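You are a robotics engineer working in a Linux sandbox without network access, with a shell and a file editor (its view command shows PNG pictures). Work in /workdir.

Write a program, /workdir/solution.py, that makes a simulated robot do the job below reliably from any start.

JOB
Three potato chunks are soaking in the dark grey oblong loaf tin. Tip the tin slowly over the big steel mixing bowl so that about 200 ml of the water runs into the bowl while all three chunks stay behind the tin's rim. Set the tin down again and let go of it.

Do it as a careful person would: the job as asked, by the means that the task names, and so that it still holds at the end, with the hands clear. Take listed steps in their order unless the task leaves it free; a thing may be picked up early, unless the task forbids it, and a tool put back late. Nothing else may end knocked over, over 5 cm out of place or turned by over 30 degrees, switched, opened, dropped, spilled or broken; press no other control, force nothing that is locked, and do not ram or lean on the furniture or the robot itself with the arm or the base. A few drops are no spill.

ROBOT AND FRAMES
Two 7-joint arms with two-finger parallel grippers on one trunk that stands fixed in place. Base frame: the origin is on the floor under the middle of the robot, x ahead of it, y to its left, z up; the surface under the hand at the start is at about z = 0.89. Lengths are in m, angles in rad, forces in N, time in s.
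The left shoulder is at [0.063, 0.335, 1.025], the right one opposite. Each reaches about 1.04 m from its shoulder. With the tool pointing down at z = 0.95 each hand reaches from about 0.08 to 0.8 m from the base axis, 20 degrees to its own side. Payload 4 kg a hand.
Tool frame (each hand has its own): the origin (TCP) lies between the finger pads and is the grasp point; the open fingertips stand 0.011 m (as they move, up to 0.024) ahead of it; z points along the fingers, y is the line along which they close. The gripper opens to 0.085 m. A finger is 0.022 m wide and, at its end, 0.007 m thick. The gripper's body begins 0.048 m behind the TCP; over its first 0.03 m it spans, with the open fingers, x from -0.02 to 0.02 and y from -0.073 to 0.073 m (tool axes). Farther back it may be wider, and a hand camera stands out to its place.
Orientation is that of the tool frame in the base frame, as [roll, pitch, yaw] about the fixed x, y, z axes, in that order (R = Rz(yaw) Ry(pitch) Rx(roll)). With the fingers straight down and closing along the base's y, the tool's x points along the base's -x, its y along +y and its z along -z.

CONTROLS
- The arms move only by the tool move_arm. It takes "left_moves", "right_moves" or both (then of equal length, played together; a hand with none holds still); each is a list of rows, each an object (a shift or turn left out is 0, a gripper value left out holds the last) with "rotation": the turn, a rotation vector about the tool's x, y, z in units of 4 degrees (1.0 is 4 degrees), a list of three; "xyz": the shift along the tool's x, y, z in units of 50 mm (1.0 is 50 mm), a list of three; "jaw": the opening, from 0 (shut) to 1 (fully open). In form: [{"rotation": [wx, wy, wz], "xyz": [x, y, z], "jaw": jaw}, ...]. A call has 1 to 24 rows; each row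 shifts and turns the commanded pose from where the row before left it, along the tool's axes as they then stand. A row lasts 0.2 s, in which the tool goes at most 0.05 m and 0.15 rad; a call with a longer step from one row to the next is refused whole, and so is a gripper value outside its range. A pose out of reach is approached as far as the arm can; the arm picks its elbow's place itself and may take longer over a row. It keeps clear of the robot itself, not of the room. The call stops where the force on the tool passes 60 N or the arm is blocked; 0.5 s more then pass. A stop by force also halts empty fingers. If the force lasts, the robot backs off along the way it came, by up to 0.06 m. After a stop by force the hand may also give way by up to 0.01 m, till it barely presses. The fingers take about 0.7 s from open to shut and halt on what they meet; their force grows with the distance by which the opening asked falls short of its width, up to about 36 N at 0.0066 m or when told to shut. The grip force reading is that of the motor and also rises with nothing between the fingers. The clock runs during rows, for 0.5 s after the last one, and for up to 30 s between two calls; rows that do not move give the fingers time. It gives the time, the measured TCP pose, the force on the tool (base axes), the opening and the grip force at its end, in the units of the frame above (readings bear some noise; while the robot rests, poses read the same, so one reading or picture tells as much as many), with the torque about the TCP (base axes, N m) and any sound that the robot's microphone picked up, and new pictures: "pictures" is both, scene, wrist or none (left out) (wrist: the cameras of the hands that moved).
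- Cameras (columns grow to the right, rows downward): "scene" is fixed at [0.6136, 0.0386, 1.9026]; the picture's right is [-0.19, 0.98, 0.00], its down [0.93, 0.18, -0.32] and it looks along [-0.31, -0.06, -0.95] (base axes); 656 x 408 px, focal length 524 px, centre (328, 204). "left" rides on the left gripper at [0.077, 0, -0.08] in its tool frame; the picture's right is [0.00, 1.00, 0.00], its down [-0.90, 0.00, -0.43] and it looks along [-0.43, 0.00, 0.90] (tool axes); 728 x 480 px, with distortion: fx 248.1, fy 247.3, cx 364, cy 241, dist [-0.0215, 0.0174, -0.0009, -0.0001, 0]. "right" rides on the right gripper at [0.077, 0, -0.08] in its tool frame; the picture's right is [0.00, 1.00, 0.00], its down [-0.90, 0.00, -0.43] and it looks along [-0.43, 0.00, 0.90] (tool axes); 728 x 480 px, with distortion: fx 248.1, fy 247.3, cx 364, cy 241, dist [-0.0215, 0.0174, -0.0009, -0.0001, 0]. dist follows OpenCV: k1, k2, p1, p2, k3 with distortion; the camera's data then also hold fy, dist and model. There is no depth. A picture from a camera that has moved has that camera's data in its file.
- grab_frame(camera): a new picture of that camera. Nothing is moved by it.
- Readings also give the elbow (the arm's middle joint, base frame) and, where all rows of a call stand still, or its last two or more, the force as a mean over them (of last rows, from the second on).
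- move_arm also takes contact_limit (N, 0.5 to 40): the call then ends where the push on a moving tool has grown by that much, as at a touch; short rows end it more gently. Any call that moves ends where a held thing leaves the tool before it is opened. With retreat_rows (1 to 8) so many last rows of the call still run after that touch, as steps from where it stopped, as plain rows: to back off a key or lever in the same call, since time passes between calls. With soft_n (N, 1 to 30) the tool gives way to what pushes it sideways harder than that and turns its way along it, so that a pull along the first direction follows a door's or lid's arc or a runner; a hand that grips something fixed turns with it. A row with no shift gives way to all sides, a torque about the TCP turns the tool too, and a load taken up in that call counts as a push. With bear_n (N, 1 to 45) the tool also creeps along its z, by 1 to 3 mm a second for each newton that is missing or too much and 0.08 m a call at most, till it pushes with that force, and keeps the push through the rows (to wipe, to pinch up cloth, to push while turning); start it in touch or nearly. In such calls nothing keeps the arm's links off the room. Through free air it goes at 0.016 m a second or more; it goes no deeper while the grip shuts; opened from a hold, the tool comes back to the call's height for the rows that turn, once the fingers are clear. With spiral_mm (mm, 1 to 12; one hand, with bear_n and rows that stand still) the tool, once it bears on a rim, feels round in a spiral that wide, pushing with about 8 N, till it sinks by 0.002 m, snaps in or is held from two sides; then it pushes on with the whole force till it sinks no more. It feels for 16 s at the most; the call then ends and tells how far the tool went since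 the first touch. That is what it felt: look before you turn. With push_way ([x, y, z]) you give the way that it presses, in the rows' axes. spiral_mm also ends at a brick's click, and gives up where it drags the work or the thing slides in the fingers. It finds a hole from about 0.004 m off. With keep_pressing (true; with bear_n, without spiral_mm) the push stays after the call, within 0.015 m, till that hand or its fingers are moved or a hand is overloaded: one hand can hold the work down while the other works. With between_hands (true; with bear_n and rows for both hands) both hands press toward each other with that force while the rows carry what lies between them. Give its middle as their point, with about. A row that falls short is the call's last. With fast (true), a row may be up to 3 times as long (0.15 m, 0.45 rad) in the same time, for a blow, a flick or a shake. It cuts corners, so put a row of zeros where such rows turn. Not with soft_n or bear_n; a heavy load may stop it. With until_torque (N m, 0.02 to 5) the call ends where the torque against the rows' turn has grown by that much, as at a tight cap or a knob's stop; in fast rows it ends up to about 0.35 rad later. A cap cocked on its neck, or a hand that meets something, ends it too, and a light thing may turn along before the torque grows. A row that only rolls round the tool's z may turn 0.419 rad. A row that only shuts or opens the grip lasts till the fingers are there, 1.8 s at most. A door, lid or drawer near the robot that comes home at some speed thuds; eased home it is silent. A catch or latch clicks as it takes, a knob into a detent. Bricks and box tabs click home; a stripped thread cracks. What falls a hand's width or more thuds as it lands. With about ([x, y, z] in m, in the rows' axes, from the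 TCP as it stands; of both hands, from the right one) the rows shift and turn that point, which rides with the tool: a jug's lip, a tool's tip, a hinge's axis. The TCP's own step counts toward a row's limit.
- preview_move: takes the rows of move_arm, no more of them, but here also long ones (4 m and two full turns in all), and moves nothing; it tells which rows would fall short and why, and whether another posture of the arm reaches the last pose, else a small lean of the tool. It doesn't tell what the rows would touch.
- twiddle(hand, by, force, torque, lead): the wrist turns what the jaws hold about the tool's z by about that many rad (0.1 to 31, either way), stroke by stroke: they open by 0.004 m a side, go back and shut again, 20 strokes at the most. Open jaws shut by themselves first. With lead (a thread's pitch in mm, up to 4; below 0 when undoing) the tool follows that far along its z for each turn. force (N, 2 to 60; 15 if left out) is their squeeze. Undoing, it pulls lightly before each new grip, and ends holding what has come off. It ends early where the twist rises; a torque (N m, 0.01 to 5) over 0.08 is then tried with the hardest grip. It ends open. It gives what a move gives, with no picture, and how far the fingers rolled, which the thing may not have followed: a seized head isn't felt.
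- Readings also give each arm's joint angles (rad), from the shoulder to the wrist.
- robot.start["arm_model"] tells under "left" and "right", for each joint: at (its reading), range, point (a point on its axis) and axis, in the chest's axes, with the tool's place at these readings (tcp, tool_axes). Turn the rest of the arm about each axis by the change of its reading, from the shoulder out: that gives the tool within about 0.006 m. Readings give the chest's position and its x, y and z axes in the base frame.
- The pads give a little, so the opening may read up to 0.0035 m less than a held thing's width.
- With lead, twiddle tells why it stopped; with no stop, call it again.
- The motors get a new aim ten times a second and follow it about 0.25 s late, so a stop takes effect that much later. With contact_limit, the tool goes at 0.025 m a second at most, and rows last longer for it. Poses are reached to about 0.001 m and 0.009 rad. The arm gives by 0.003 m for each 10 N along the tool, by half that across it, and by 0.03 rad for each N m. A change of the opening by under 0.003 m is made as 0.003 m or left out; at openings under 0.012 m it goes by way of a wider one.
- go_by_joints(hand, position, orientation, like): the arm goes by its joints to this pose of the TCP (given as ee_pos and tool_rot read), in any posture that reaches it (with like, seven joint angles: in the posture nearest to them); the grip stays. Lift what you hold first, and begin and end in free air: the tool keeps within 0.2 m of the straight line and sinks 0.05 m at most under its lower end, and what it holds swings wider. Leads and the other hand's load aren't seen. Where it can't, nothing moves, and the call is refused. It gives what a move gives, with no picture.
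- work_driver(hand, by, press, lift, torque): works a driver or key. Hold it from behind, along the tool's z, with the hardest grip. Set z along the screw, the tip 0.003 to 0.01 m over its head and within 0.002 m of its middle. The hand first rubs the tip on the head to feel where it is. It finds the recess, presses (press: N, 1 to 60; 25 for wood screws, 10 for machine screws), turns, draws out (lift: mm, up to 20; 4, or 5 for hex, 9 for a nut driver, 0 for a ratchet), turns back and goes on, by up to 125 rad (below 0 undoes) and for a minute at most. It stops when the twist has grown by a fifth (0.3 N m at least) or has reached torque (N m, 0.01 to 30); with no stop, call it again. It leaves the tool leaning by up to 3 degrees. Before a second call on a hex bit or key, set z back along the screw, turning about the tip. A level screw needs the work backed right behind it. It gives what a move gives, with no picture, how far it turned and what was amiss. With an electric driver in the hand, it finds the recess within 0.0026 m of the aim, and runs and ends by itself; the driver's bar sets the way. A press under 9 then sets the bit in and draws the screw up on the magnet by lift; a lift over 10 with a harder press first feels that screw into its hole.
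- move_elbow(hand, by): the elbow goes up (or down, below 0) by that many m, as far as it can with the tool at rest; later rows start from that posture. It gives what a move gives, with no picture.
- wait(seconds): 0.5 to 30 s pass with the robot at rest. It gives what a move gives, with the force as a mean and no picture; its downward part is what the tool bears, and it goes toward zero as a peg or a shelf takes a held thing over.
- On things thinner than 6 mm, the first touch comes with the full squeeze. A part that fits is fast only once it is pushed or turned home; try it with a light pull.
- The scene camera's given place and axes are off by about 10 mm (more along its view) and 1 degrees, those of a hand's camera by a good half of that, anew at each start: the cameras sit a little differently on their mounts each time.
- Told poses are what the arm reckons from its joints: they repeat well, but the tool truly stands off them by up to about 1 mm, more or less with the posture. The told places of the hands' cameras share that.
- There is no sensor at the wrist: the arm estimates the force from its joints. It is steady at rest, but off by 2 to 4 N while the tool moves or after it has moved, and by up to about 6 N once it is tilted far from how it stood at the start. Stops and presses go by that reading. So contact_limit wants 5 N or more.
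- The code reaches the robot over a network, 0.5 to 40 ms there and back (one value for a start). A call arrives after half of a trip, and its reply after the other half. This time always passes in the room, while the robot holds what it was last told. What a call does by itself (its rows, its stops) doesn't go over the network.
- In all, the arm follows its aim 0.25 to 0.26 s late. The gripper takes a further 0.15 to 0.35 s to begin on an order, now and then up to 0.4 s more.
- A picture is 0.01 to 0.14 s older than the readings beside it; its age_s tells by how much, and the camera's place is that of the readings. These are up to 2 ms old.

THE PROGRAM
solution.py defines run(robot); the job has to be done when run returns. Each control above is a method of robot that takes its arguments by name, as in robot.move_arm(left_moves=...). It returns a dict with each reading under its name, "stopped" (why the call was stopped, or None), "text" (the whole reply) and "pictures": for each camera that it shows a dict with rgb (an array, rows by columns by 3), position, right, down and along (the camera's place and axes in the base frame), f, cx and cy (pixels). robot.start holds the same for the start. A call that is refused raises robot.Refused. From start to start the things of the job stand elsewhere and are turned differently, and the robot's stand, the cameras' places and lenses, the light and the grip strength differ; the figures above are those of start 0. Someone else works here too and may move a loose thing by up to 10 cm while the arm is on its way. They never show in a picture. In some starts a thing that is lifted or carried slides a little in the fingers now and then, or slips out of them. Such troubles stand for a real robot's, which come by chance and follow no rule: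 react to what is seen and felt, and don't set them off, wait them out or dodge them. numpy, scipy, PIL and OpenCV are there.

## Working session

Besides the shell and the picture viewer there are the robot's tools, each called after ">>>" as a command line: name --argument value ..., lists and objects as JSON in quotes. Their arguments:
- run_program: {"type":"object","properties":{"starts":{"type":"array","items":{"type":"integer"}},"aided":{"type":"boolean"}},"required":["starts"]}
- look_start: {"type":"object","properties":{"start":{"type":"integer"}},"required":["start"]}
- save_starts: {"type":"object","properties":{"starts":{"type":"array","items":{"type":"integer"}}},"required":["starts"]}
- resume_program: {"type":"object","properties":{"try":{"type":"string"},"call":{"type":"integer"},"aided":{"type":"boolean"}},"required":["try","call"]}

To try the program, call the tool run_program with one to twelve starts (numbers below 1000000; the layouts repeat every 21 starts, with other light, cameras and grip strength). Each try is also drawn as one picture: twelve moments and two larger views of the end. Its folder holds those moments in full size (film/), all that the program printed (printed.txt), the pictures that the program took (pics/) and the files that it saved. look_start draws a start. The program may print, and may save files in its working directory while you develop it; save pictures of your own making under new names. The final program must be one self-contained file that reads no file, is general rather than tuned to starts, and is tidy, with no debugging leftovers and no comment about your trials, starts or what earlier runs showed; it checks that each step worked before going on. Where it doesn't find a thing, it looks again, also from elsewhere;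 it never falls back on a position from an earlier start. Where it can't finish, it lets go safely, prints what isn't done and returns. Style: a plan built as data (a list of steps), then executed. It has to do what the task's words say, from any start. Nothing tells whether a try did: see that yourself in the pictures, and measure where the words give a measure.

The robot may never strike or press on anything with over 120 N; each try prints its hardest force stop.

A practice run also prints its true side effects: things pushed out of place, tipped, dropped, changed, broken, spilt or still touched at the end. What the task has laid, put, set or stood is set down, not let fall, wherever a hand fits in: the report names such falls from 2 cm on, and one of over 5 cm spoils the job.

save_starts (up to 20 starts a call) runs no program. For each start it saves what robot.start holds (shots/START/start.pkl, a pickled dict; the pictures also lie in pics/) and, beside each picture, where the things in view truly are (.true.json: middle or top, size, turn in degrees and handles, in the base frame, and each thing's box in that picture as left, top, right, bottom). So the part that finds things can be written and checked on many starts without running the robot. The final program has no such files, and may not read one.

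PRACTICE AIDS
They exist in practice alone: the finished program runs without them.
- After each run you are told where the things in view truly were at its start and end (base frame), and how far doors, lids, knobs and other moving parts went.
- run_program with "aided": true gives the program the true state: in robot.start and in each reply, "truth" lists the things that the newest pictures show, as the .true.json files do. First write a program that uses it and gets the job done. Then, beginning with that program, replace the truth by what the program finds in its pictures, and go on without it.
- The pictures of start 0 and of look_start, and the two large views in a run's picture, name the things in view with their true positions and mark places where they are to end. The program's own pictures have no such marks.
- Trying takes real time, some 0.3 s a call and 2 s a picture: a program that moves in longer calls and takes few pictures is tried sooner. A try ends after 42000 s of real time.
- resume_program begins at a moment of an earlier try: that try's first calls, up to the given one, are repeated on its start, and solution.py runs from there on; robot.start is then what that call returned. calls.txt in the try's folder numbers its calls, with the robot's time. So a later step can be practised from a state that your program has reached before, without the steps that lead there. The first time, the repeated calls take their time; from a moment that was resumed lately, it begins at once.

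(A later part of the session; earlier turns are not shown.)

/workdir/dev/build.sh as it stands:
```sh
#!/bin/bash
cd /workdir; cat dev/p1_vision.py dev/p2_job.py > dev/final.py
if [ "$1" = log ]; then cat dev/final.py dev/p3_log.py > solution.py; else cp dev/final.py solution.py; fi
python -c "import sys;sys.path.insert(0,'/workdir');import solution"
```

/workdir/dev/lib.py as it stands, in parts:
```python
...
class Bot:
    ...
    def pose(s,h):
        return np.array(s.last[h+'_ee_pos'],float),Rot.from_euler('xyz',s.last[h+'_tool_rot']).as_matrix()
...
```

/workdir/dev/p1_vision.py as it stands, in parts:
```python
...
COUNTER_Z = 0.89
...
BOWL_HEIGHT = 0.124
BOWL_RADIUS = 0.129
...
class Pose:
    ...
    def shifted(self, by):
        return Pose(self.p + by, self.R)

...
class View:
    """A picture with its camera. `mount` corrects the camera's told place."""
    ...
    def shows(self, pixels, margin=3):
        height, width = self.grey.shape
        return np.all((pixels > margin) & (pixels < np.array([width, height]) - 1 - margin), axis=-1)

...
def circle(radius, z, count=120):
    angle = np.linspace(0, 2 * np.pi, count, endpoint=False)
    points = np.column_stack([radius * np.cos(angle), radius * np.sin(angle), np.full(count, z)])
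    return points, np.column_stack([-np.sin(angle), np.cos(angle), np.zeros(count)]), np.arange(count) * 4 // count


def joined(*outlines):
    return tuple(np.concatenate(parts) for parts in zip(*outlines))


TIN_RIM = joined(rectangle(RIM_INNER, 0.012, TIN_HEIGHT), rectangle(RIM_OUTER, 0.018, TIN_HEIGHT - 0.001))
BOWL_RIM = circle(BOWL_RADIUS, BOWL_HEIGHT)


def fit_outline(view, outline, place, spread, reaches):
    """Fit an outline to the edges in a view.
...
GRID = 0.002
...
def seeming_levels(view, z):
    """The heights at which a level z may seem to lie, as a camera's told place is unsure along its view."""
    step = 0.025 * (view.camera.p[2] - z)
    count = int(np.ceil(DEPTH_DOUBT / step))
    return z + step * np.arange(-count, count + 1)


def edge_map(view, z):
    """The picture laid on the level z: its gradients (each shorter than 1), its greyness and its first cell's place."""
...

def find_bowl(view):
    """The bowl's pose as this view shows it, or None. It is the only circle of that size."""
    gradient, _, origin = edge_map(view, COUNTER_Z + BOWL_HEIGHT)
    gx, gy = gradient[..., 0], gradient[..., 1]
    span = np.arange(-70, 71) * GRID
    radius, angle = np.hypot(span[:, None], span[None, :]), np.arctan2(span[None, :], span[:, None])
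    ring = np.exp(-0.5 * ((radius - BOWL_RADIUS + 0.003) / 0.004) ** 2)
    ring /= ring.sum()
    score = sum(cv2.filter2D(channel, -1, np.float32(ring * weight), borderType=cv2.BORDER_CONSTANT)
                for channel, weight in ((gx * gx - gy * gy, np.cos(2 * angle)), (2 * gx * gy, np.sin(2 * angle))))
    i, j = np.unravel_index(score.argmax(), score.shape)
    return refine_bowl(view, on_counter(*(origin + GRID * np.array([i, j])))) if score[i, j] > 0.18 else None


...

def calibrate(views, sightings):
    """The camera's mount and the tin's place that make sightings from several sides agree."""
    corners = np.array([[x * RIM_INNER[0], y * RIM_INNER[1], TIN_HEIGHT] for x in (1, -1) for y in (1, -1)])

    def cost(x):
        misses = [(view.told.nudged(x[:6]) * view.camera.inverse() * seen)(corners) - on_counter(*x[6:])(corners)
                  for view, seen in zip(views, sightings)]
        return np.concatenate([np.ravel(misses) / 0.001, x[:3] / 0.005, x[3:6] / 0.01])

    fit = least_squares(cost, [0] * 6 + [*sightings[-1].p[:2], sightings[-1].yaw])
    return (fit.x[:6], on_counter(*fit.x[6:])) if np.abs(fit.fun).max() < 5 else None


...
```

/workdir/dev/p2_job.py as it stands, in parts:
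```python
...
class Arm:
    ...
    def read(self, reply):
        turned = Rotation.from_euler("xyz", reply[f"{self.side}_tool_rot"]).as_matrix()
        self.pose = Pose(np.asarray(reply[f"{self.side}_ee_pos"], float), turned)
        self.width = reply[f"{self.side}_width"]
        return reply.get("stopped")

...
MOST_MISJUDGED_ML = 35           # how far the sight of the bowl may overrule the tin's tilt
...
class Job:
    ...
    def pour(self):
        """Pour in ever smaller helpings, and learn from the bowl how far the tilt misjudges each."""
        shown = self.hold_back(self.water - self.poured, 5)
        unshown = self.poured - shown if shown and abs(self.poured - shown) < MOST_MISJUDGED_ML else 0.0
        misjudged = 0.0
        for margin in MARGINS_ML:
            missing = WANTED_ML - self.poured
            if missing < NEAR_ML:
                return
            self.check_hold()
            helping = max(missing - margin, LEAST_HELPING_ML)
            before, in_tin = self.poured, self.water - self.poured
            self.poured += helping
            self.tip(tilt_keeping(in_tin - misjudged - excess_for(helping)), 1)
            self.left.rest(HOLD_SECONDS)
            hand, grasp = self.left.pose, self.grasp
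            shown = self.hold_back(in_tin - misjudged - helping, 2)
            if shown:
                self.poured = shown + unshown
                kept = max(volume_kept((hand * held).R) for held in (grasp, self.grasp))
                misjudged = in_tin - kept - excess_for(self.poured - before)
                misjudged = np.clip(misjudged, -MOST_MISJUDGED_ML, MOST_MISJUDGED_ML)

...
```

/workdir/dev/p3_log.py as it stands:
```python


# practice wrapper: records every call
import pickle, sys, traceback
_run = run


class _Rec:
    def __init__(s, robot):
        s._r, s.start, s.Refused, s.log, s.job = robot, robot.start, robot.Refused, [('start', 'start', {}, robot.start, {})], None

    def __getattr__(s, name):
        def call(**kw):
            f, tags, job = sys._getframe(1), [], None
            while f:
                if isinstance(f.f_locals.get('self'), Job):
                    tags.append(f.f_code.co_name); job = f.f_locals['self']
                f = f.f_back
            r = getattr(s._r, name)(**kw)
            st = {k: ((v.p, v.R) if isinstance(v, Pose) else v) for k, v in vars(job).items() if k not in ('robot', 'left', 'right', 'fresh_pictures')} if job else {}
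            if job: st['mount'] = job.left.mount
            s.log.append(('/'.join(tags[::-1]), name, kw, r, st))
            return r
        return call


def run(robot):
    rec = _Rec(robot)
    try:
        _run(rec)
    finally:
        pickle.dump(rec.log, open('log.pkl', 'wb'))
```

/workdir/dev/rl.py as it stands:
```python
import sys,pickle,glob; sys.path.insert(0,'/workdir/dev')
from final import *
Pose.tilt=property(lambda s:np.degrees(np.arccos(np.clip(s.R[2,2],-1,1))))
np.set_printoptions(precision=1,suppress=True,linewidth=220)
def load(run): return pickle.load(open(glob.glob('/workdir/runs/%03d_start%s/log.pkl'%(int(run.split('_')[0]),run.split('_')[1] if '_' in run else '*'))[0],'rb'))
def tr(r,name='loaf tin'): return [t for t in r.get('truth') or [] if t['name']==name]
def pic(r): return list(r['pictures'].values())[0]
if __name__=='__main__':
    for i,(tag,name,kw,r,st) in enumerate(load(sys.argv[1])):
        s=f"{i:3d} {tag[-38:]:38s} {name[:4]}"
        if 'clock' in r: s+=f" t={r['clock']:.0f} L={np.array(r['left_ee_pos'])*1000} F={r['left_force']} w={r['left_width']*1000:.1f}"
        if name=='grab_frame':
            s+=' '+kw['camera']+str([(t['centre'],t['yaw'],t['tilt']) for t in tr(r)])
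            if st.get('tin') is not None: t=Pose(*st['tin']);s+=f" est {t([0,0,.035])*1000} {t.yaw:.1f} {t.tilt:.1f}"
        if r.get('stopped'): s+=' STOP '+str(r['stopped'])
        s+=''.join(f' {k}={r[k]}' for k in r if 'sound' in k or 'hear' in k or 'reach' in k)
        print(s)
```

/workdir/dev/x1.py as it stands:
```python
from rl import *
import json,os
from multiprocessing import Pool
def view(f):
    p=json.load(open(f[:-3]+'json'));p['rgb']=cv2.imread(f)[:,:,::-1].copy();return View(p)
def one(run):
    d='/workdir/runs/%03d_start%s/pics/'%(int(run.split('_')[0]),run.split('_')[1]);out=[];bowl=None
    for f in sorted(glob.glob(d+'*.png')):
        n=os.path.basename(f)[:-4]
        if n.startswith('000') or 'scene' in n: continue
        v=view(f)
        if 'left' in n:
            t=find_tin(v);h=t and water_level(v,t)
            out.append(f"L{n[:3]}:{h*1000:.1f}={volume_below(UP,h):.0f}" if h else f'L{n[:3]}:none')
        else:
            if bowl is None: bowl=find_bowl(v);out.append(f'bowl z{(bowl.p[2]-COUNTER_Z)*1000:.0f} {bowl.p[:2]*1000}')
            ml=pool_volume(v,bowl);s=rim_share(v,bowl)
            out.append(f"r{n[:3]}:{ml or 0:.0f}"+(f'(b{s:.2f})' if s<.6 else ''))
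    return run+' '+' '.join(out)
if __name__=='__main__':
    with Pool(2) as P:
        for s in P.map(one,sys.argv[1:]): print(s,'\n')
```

View /workdir/dev/m.png

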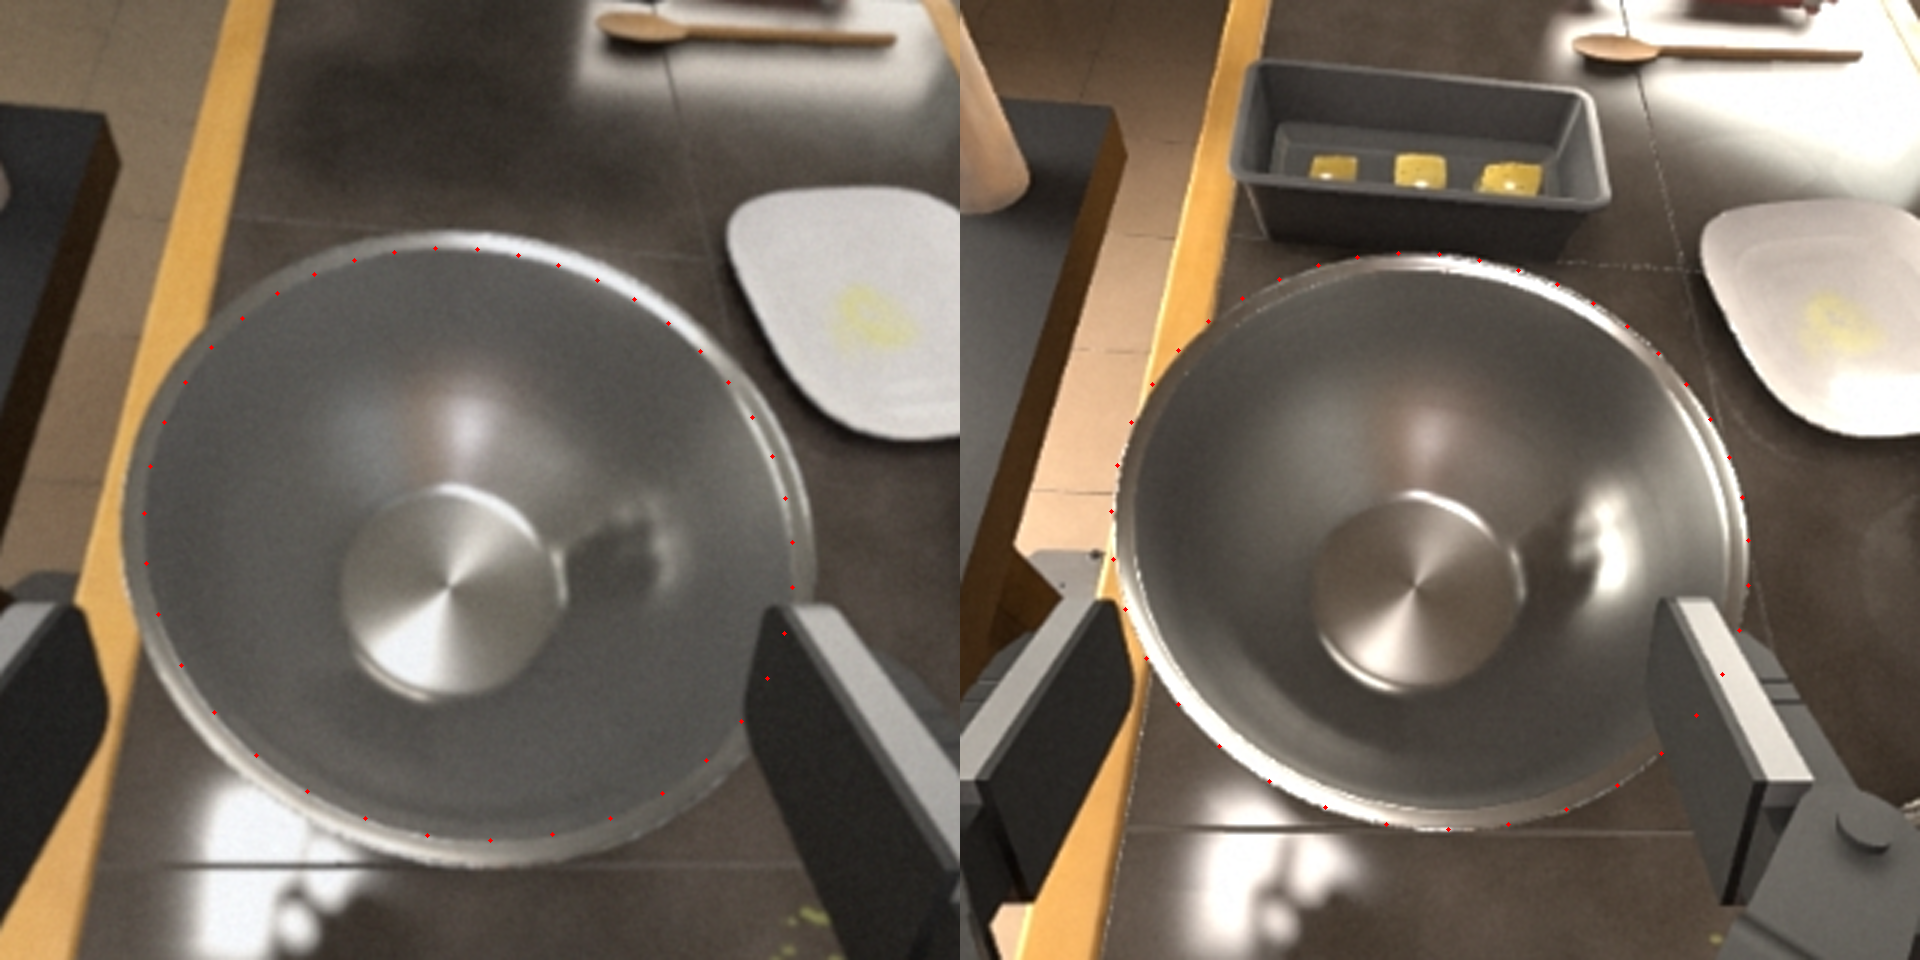

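```bash
cd /workdir/dev
cat > x4.py <<'EOF'
from rl import *
from x1 import view
fs=[sorted(g for g in glob.glob(d+'/pics/*right.png') if '000_' not in g)[0] for d in sorted(glob.glob('/workdir/runs/01[35]_*')) if '15_start14' not in d]
for f in fs:
    v=view(f);b=find_bowl(v)
    def place(x):
        P=Pose(b.p+[0,0,BOWL_HEIGHT+x[1]],np.diag([1+x[0]/.1205]*2+[1]));return P
    x,h=fit_outline(v,circle(.1205,0),place,np.array([.004,.006]),(3,2,2))
    print(f[14:30],(x+[.1205,0])*1000,h.mean())
EOF
python x4.py; cat t1.py
```

```text
013_start11/pics [122.2  -3.5] 0.9083333333333333
013_start12/pics [122.2  -3.8] 0.9333333333333333
013_start4/pics/ [122.1  -3.7] 0.9083333333333333
013_start5/pics/ [122.1  -4.2] 0.9166666666666666
013_start6/pics/ [122.1  -3.8] 0.925
013_start7/pics/ [122.2  -3.9] 0.925
015_start15/pics [122.2  -4.1] 0.7416666666666667
015_start16/pics [122.3  -4.1] 0.8916666666666667
015_start17/pics [122.5  -4.2] 0.8916666666666667
015_start18/pics [122.2  -3.4] 0.8916666666666667
015_start19/pics [122.4  -4.4] 0.8916666666666667
015_start20/pics [122.3  -4.7] 0.9
import sys,pickle,json,time; sys.path.insert(0,'dev')
from p1_vision import *
np.set_printoptions(precision=0,suppress=True,linewidth=200)
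for i in range(int(sys.argv[1]),14,2):
    s=pickle.load(open(f'shots/{i}/start.pkl','rb'));out=f'{i:2d}'
    T={t['name']:t for c in ['left','right','scene'] for t in json.load(open(f'shots/{i}/pics/000_{c}.true.json'))['things']}
    for c in ['left','right','scene']:
        v=View(s['pictures'][c]);t0=time.time();t=find_tin(v);dt=time.time()-t0;b=find_bowl(v)
        e=None if t is None else (t([0,0,0.07])-T['loaf tin']['centre']-[0,0,0.035])*1000
        out+=f" | {c[0]} {e} {'' if t is None else (round(t.yaw,1),round(float(fit_tin(v,t)[1]),2))} B{b and ((b.p-T['steel mixing bowl']['centre'])[:2]*1000)} {dt:.1f}s"
    print(out.replace('np.float64',''))
```

```bash
cd /workdir/dev; cp p1_vision.py p1_vision_015.py; cp p2_job.py p2_job_015.py
python - <<'EOF'
s=open('p1_vision.py').read()
s=s.replace('''BOWL_RIM = circle(BOWL_RADIUS, BOWL_HEIGHT)
''','''BOWL_EDGE = circle(BOWL_RADIUS, BOWL_HEIGHT)
BOWL_RIM = joined(BOWL_EDGE, circle(BOWL_RADIUS - 0.0068, BOWL_HEIGHT - 0.004))
''')
a=s.index('def find_bowl(view):');b=s.index('def calibrate(')
s=s[:a]+'''def search_bowl(view, z):
    """The score and the rough pose of the best circle of the bowl's size on the level z."""
    gradient, _, origin = edge_map(view, z)
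    gx, gy = gradient[..., 0], gradient[..., 1]
    span = np.arange(-70, 71) * GRID
    radius, angle = np.hypot(span[:, None], span[None, :]), np.arctan2(span[None, :], span[:, None])
    ring = np.exp(-0.5 * ((radius - BOWL_RADIUS + 0.003) / 0.004) ** 2)
    ring /= ring.sum()
    score = sum(cv2.filter2D(channel, -1, np.float32(ring * weight), borderType=cv2.BORDER_CONSTANT)
                for channel, weight in ((gx * gx - gy * gy, np.cos(2 * angle)), (2 * gx * gy, np.sin(2 * angle))))
    cell = np.unravel_index(score.argmax(), score.shape)
    return score[cell], Pose(np.append(origin + GRID * np.array(cell), z - BOWL_HEIGHT), np.eye(3))


def fit_bowl(view, guess):
    """The bowl's pose near a guess, and the share of its rim's two edges that then shows."""
    x, hits = fit_outline(view, BOWL_RIM, guess.shifted, np.array([0.004, 0.004, 0.004]), (3.5, 2.5, 2))
    return guess.shifted(x), hits.mean()


def find_bowl(view):
    """The bowl's pose as this view shows it, or None. It is the only circle of that size."""
    guesses = [search_bowl(view, z) for z in seeming_levels(view, COUNTER_Z + BOWL_HEIGHT)]
    score, guess = max(guesses, key=lambda entry: entry[0])
    if score < 0.18:
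        return None
    sight = view.camera.p - guess([0, 0, BOWL_HEIGHT])
    fits = [fit_bowl(view, guess.shifted(nearer * sight)) for nearer in np.arange(-0.06, 0.061, 0.02)]
    bowl, share = max(fits, key=lambda fit: fit[1])
    return bowl if share > 0.35 else None


def rim_share(view, bowl):
    """The share of the bowl's outer edge that shows at this pose."""
    return fit_outline(view, BOWL_EDGE, bowl.shifted, np.array([0.003, 0.003, 0.001]), (3, 2))[1].mean()


'''+s[b:]
open('p1_vision.py','w').write(s)
EOF
./build.sh
cat > x5.py <<'EOF'
from rl import *
from x1 import view
import json,time,os
from multiprocessing import Pool
def info(v):
    t0=time.time()
    gs=[search_bowl(v,z) for z in seeming_levels(v,COUNTER_Z+BOWL_HEIGHT)];sc,g=max(gs,key=lambda e:e[0])
    b=find_bowl(v);dt=time.time()-t0
    return sc,g,b,(fit_bowl(v,b)[1] if b else 0),dt
def one(f):
    v=view(f);sc,g,b,sh,dt=info(v)
    return f[14:30]+' sc %.2f gz %.0f -> %s sh %.2f edge %.2f %.1fs'%(sc,(g.p[2]-COUNTER_Z)*1000,(b.p-[0,0,COUNTER_Z])*1000,sh,rim_share(v,b),dt)
def st(i):
    s=pickle.load(open(f'/workdir/shots/{i}/start.pkl','rb'));out=f'{i:3d}'
    T={t['name']:t for c in ['left','right','scene'] for t in json.load(open(f'/workdir/shots/{i}/pics/000_{c}.true.json'))['things']}
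    for c in ['left','right','scene']:
        v=View(s['pictures'][c]);sc,g,b,sh,dt=info(v)
        out+=f" | {c[0]} sc{sc:.2f} sh{sh:.2f} {b and np.round((b.p-T['steel mixing bowl']['centre']+[0,0,.062])*1000)}"
    return out
if __name__=='__main__':
    fs=[sorted(g for g in glob.glob(d+'/pics/*right.png') if '000_' not in g)[0] for d in sorted(glob.glob('/workdir/runs/01[135]_*'))]
    with Pool(2) as P:
        for s in P.map(one,fs): print(s)
        for s in P.map(st,sorted(int(x) for x in os.listdir('/workdir/shots'))): print(s)
EOF
python x5.py; python x1.py 15_14
```

```text
011_start1/pics/ sc 0.45 gz 0 -> [ 478.4 -120.2   -0.8] sh 0.88 edge 0.88 1.6s
011_start10/pics sc 0.48 gz 13 -> [ 483.9 -127.2   11.3] sh 0.93 edge 0.93 1.5s
011_start3/pics/ sc 0.47 gz -13 -> [ 440.3 -101.3   -8.8] sh 0.88 edge 0.88 1.3s
011_start5/pics/ sc 0.50 gz 7 -> [ 493.  -149.9    5. ] sh 0.92 edge 0.91 1.7s
011_start8/pics/ sc 0.44 gz 7 -> [466.1 -88.4   3.4] sh 0.88 edge 0.86 1.3s
011_start9/pics/ sc 0.46 gz -7 -> [ 483.6 -172.    -6.7] sh 0.90 edge 0.91 1.4s
013_start11/pics sc 0.44 gz 7 -> [546.3 -76.6   2.6] sh 0.92 edge 0.94 1.3s
013_start12/pics sc 0.47 gz 13 -> [ 446.8 -178.9   11.5] sh 0.94 edge 0.93 1.5s
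013_start4/pics/ sc 0.46 gz 7 -> [ 450.9 -209.4    2.6] sh 0.90 edge 0.89 1.7s
013_start5/pics/ sc 0.50 gz 7 -> [ 493.  -149.9    5. ] sh 0.93 edge 0.93 1.6s
013_start6/pics/ sc 0.49 gz 7 -> [ 499.9 -179.     8.4] sh 0.92 edge 0.90 1.4s
013_start7/pics/ sc 0.46 gz 7 -> [ 479.7 -224.8    8.4] sh 0.91 edge 0.87 1.8s
015_start14/pics sc 0.45 gz 27 -> [488.8 -81.9  22.3] sh 0.89 edge 0.90 1.4s
015_start15/pics sc 0.46 gz 7 -> [ 478.2 -128.3    1.1] sh 0.85 edge 0.88 1.4s
015_start16/pics sc 0.49 gz 0 -> [ 558.5 -125.4    0.4] sh 0.85 edge 0.82 1.4s
015_start17/pics sc 0.49 gz 0 -> [ 492.  -178.    -2.4] sh 0.91 edge 0.93 1.5s
015_start18/pics sc 0.50 gz 7 -> [ 475.4 -150.6   11. ] sh 0.88 edge 0.85 1.4s
015_start19/pics sc 0.49 gz 7 -> [ 489.5 -170.6    3.9] sh 0.88 edge 0.85 1.5s
015_start20/pics sc 0.51 gz 7 -> [ 498.9 -215.3    5.4] sh 0.90 edge 0.91 1.5s
  0 | l sc0.46 sh0.70 [ 2.  4. 13.] | r sc0.41 sh0.91 [-3.  4. -4.] | s sc0.52 sh0.97 [-3. -8.  1.]
  1 | l sc0.40 sh0.67 [-1.  0.  7.] | r sc0.53 sh0.89 [-4. -4. -3.] | s sc0.40 sh0.72 [ 2.  6. -2.]
  2 | l sc0.39 sh0.70 [-4. 12.  7.] | r sc0.49 sh0.86 [  2.  -3. -10.] | s sc0.44 sh0.77 [ -0. -18.  28.]
  3 | l sc0.51 sh0.86 [-3.  5. 18.] | r sc0.54 sh0.90 [  4.   3. -12.] | s sc0.41 sh0.85 [ 9. -0. 11.]
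  4 | l sc0.31 sh0.58 [-2.  0. 16.] | r sc0.50 sh0.93 [-2.  3. -4.] | s sc0.57 sh0.95 [-12.   2.   9.]
  5 | l sc0.45 sh0.66 [-5. -2.  4.] | r sc0.56 sh0.93 [-1.  2.  9.] | s sc0.54 sh0.93 [ 2. -2. -8.]
  6 | l sc0.43 sh0.66 [-9.  6. 21.] | r sc0.52 sh0.93 [-2.  3. 11.] | s sc0.55 sh0.99 [-12.   4.  -5.]
  7 | l sc0.33 sh0.62 [-5.  5. 15.] | r sc0.46 sh0.91 [-4. -4. 12.] | s sc0.53 sh0.96 [-6.  8. -9.]
  8 | l sc0.44 sh0.69 [-8. -0.  5.] | r sc0.42 sh0.85 [-4. -2.  0.] | s sc0.55 sh1.00 [10. -4. 25.]
  9 | l sc0.48 sh0.72 [-7. -1. -1.] | r sc0.48 sh0.89 [ 7. -4. -2.] | s sc0.50 sh0.97 [-13.  11.  16.]
 10 | l sc0.40 sh0.69 [-2.  7.  8.] | r sc0.52 sh0.93 [-5.  0. 15.] | s sc0.49 sh0.86 [ 5. -3. 12.]
 11 | l sc0.37 sh0.77 [-3.  1. 10.] | r sc0.40 sh0.82 [ 2. -0. 10.] | s sc0.53 sh0.98 [  9. -18.   4.]
 12 | l sc0.48 sh0.73 [-0.  3. 14.] | r sc0.53 sh0.90 [-4. -4. 11.] | s sc0.50 sh0.91 [13. -1. -5.]
 13 | l sc0.36 sh0.62 [-6. -1.  5.] | r sc0.48 sh0.81 [ 1. -3.  9.] | s sc0.56 sh0.89 [19. -5.  8.]
15_14 bowl z22 [488.8 -81.9] r004:0 L008:31.8=529 L012:31.8=530 r013:0 r016:0 r020:0 r034:0 r039:0 r044:0 r053:0 r058:0 r063:0 r076:140 r085:148 r095:148 L107:23.3=369 L111:23.3=369 r112:148 r114:148 r118:148 r131:148 r135:148 r141:148 r149:159 r158:155 L170:23.1=365 L173:23.0=363 r174:155 r176:155 r180:155 r192:155 r197:155 r202:159 r210:162 r219:159 L230:22.9=362 L234:22.9=361 r235:159 r237:159 r240:159 r253:159 r257:162 r262:159(b0.58) r270:170(b0.59) r279:170 L290:22.1=347 L293:22.1=346 
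```

```bash
cd /workdir/dev; ls ../runs/015_start14; grep -il "mixing bowl" ../runs/015_start14/* 2>/dev/null
cat > x6.py <<'EOF'
from rl import *
from x1 import view
from x5 import info
from multiprocessing import Pool
def one(f):
    v=view(f);sc,g,b,sh,dt=info(v)
    return f[14:36]+' sc %.2f -> %s sh %.2f'%(sc,b and np.round((b.p-[0,0,COUNTER_Z])*1000),sh)
if __name__=='__main__':
    fs=[]
    for d in sorted(glob.glob('/workdir/runs/015_*')):
        fs+=[g for g in sorted(glob.glob(d+'/pics/*.png')) if '000_' not in g][1:9]
    with Pool(2) as P:
        for s in P.map(one,fs): print(s)
EOF
python x6.py
```

```text
calls.txt
film
film.png
pics
printed.txt
solution.py
../runs/015_start14/solution.py
015_start14/pics/008_l sc 0.15 -> None sh 0.00
015_start14/pics/012_l sc 0.17 -> None sh 0.00
015_start14/pics/013_r sc 0.45 -> [489. -82.  22.] sh 0.89
015_start14/pics/016_r sc 0.45 -> [489. -82.  22.] sh 0.90
015_start14/pics/020_r sc 0.45 -> [489. -82.  22.] sh 0.89
015_start14/pics/034_r sc 0.43 -> [489. -82.  22.] sh 0.90
015_start14/pics/039_r sc 0.22 -> [715.  98. -15.] sh 0.34
015_start14/pics/044_r sc 0.23 -> [709.  96. -11.] sh 0.35
015_start15/pics/008_l sc 0.16 -> None sh 0.00
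015_start15/pics/012_l sc 0.16 -> None sh 0.00
015_start15/pics/013_r sc 0.46 -> [ 478. -128.    1.] sh 0.84
015_start15/pics/016_r sc 0.46 -> [ 478. -128.    1.] sh 0.85
015_start15/pics/020_r sc 0.46 -> [ 478. -128.    1.] sh 0.85
015_start15/pics/034_r sc 0.43 -> [ 478. -128.    1.] sh 0.84
015_start15/pics/039_r sc 0.24 -> [ 478. -128.    1.] sh 0.64
015_start15/pics/046_r sc 0.21 -> [ 479. -128.    1.] sh 0.57
015_start16/pics/008_l sc 0.13 -> None sh 0.00
015_start16/pics/012_l sc 0.16 -> None sh 0.00
015_start16/pics/013_r sc 0.50 -> [ 559. -125.    0.] sh 0.85
015_start16/pics/016_r sc 0.49 -> [ 559. -126.    0.] sh 0.85
015_start16/pics/020_r sc 0.49 -> [ 559. -125.    0.] sh 0.87
015_start16/pics/034_r sc 0.48 -> [ 558. -125.   -0.] sh 0.87
015_start16/pics/039_r sc 0.24 -> [ 559. -126.   -0.] sh 0.61
015_start16/pics/046_r sc 0.21 -> [ 559. -126.    0.] sh 0.65
015_start17/pics/008_l sc 0.15 -> None sh 0.00
015_start17/pics/012_l sc 0.16 -> None sh 0.00
015_start17/pics/013_r sc 0.49 -> [ 492. -178.   -2.] sh 0.90
015_start17/pics/016_r sc 0.49 -> [ 492. -178.   -2.] sh 0.90
015_start17/pics/020_r sc 0.49 -> [ 492. -178.   -2.] sh 0.90
015_start17/pics/034_r sc 0.44 -> [ 492. -178.   -2.] sh 0.88
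015_start17/pics/039_r sc 0.21 -> None sh 0.00
015_start17/pics/046_r sc 0.21 -> None sh 0.00
015_start18/pics/008_l sc 0.16 -> None sh 0.00
015_start18/pics/012_l sc 0.16 -> None sh 0.00
015_start18/pics/013_r sc 0.50 -> [ 475. -151.   11.] sh 0.89
015_start18/pics/016_r sc 0.49 -> [ 475. -151.   11.] sh 0.88
015_start18/pics/020_r sc 0.50 -> [ 475. -151.   11.] sh 0.88
015_start18/pics/034_r sc 0.49 -> [ 475. -151.   11.] sh 0.89
015_start18/pics/039_r sc 0.27 -> [ 476. -151.   10.] sh 0.76
015_start18/pics/044_r sc 0.23 -> None sh 0.00
015_start19/pics/008_l sc 0.16 -> None sh 0.00
015_start19/pics/012_l sc 0.16 -> None sh 0.00
015_start19/pics/013_r sc 0.50 -> [ 490. -171.    4.] sh 0.89
015_start19/pics/016_r sc 0.50 -> [ 490. -171.    4.] sh 0.89
015_start19/pics/020_r sc 0.50 -> [ 490. -171.    4.] sh 0.88
015_start19/pics/034_r sc 0.48 -> [ 490. -171.    4.] sh 0.90
015_start19/pics/039_r sc 0.26 -> [ 490. -171.    3.] sh 0.72
015_start19/pics/046_r sc 0.24 -> [ 489. -170.    0.] sh 0.66
015_start20/pics/008_l sc 0.16 -> None sh 0.00
015_start20/pics/012_l sc 0.17 -> None sh 0.00
015_start20/pics/013_r sc 0.50 -> [ 499. -215.    5.] sh 0.88
015_start20/pics/016_r sc 0.51 -> [ 499. -215.    5.] sh 0.90
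015_start20/pics/020_r sc 0.50 -> [ 499. -215.    5.] sh 0.86
015_start20/pics/033_l sc 0.16 -> None sh 0.00
015_start20/pics/037_l sc 0.16 -> None sh 0.00
015_start20/pics/038_r sc 0.50 -> [ 499. -215.    5.] sh 0.89
```

```bash
cd /workdir/dev; python - <<'EOF'
s=open('p1_vision.py').read()
s=s.replace("return bowl if share > 0.35 else None","return bowl if share > 0.45 else None")
open('p1_vision.py','w').write(s)
s=open('p2_job.py').read()
s=s.replace("abs(self.poured - shown) < MOST_MISJUDGED_ML else 0.0","abs(self.poured - shown) < 0.3 * shown else 0.0")
open('p2_job.py','w').write(s)
EOF
./build.sh; cp ../solution.py sol_016.py; diff sol_015.py sol_016.py | head -90
```

```text
161c161,162
< BOWL_RIM = circle(BOWL_RADIUS, BOWL_HEIGHT)
---
> BOWL_EDGE = circle(BOWL_RADIUS, BOWL_HEIGHT)
> BOWL_RIM = joined(BOWL_EDGE, circle(BOWL_RADIUS - 0.0068, BOWL_HEIGHT - 0.004))
326,328c327,329
< def find_bowl(view):
<     """The bowl's pose as this view shows it, or None. It is the only circle of that size."""
<     gradient, _, origin = edge_map(view, COUNTER_Z + BOWL_HEIGHT)
---
> def search_bowl(view, z):
>     """The score and the rough pose of the best circle of the bowl's size on the level z."""
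>     gradient, _, origin = edge_map(view, z)
336,337c337,338
<     i, j = np.unravel_index(score.argmax(), score.shape)
<     return refine_bowl(view, on_counter(*(origin + GRID * np.array([i, j])))) if score[i, j] > 0.18 else None
---
>     cell = np.unravel_index(score.argmax(), score.shape)
>     return score[cell], Pose(np.append(origin + GRID * np.array(cell), z - BOWL_HEIGHT), np.eye(3))
340,350c341,351
< def refine_bowl(view, guess):
<     """The bowl's pose near a guess, or None. The rim's outer edge is the largest circle that fits."""
<     sight = view.camera.p - guess([0, 0, BOWL_HEIGHT])
<     spread = np.array([0.004, 0.004, 0.004])
<     fits = []
<     for nearer in np.arange(-0.06, 0.061, 0.02):
<         start = guess.shifted(nearer * sight)
<         x, hits = fit_outline(view, BOWL_RIM, start.shifted, spread, (3.5, 2))
<         fits.append((hits.mean(), start.shifted(x)))
<     most = max(share for share, _ in fits)
<     if most < 0.35:
---
> def fit_bowl(view, guess):
>     """The bowl's pose near a guess, and the share of its rim's two edges that then shows."""
>     x, hits = fit_outline(view, BOWL_RIM, guess.shifted, np.array([0.004, 0.004, 0.004]), (3.5, 2.5, 2))
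>     return guess.shifted(x), hits.mean()
> 
> 
> def find_bowl(view):
>     """The bowl's pose as this view shows it, or None. It is the only circle of that size."""
>     guesses = [search_bowl(view, z) for z in seeming_levels(view, COUNTER_Z + BOWL_HEIGHT)]
>     score, guess = max(guesses, key=lambda entry: entry[0])
>     if score < 0.18:
352c353,356
<     return max((pose for share, pose in fits if share > 0.8 * most), key=lambda pose: pose.p[2])
---
>     sight = view.camera.p - guess([0, 0, BOWL_HEIGHT])
>     fits = [fit_bowl(view, guess.shifted(nearer * sight)) for nearer in np.arange(-0.06, 0.061, 0.02)]
>     bowl, share = max(fits, key=lambda fit: fit[1])
>     return bowl if share > 0.45 else None
356,357c360,361
<     """The share of the bowl's rim that lies on edges at this pose."""
<     return fit_outline(view, BOWL_RIM, bowl.shifted, np.array([0.003, 0.003, 0.001]), (3, 2))[1].mean()
---
>     """The share of the bowl's outer edge that shows at this pose."""
>     return fit_outline(view, BOWL_EDGE, bowl.shifted, np.array([0.003, 0.003, 0.001]), (3, 2))[1].mean()
826c830
<         unshown = self.poured - shown if shown and abs(self.poured - shown) < MOST_MISJUDGED_ML else 0.0
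---
>         unshown = self.poured - shown if shown and abs(self.poured - shown) < 0.3 * shown else 0.0
```

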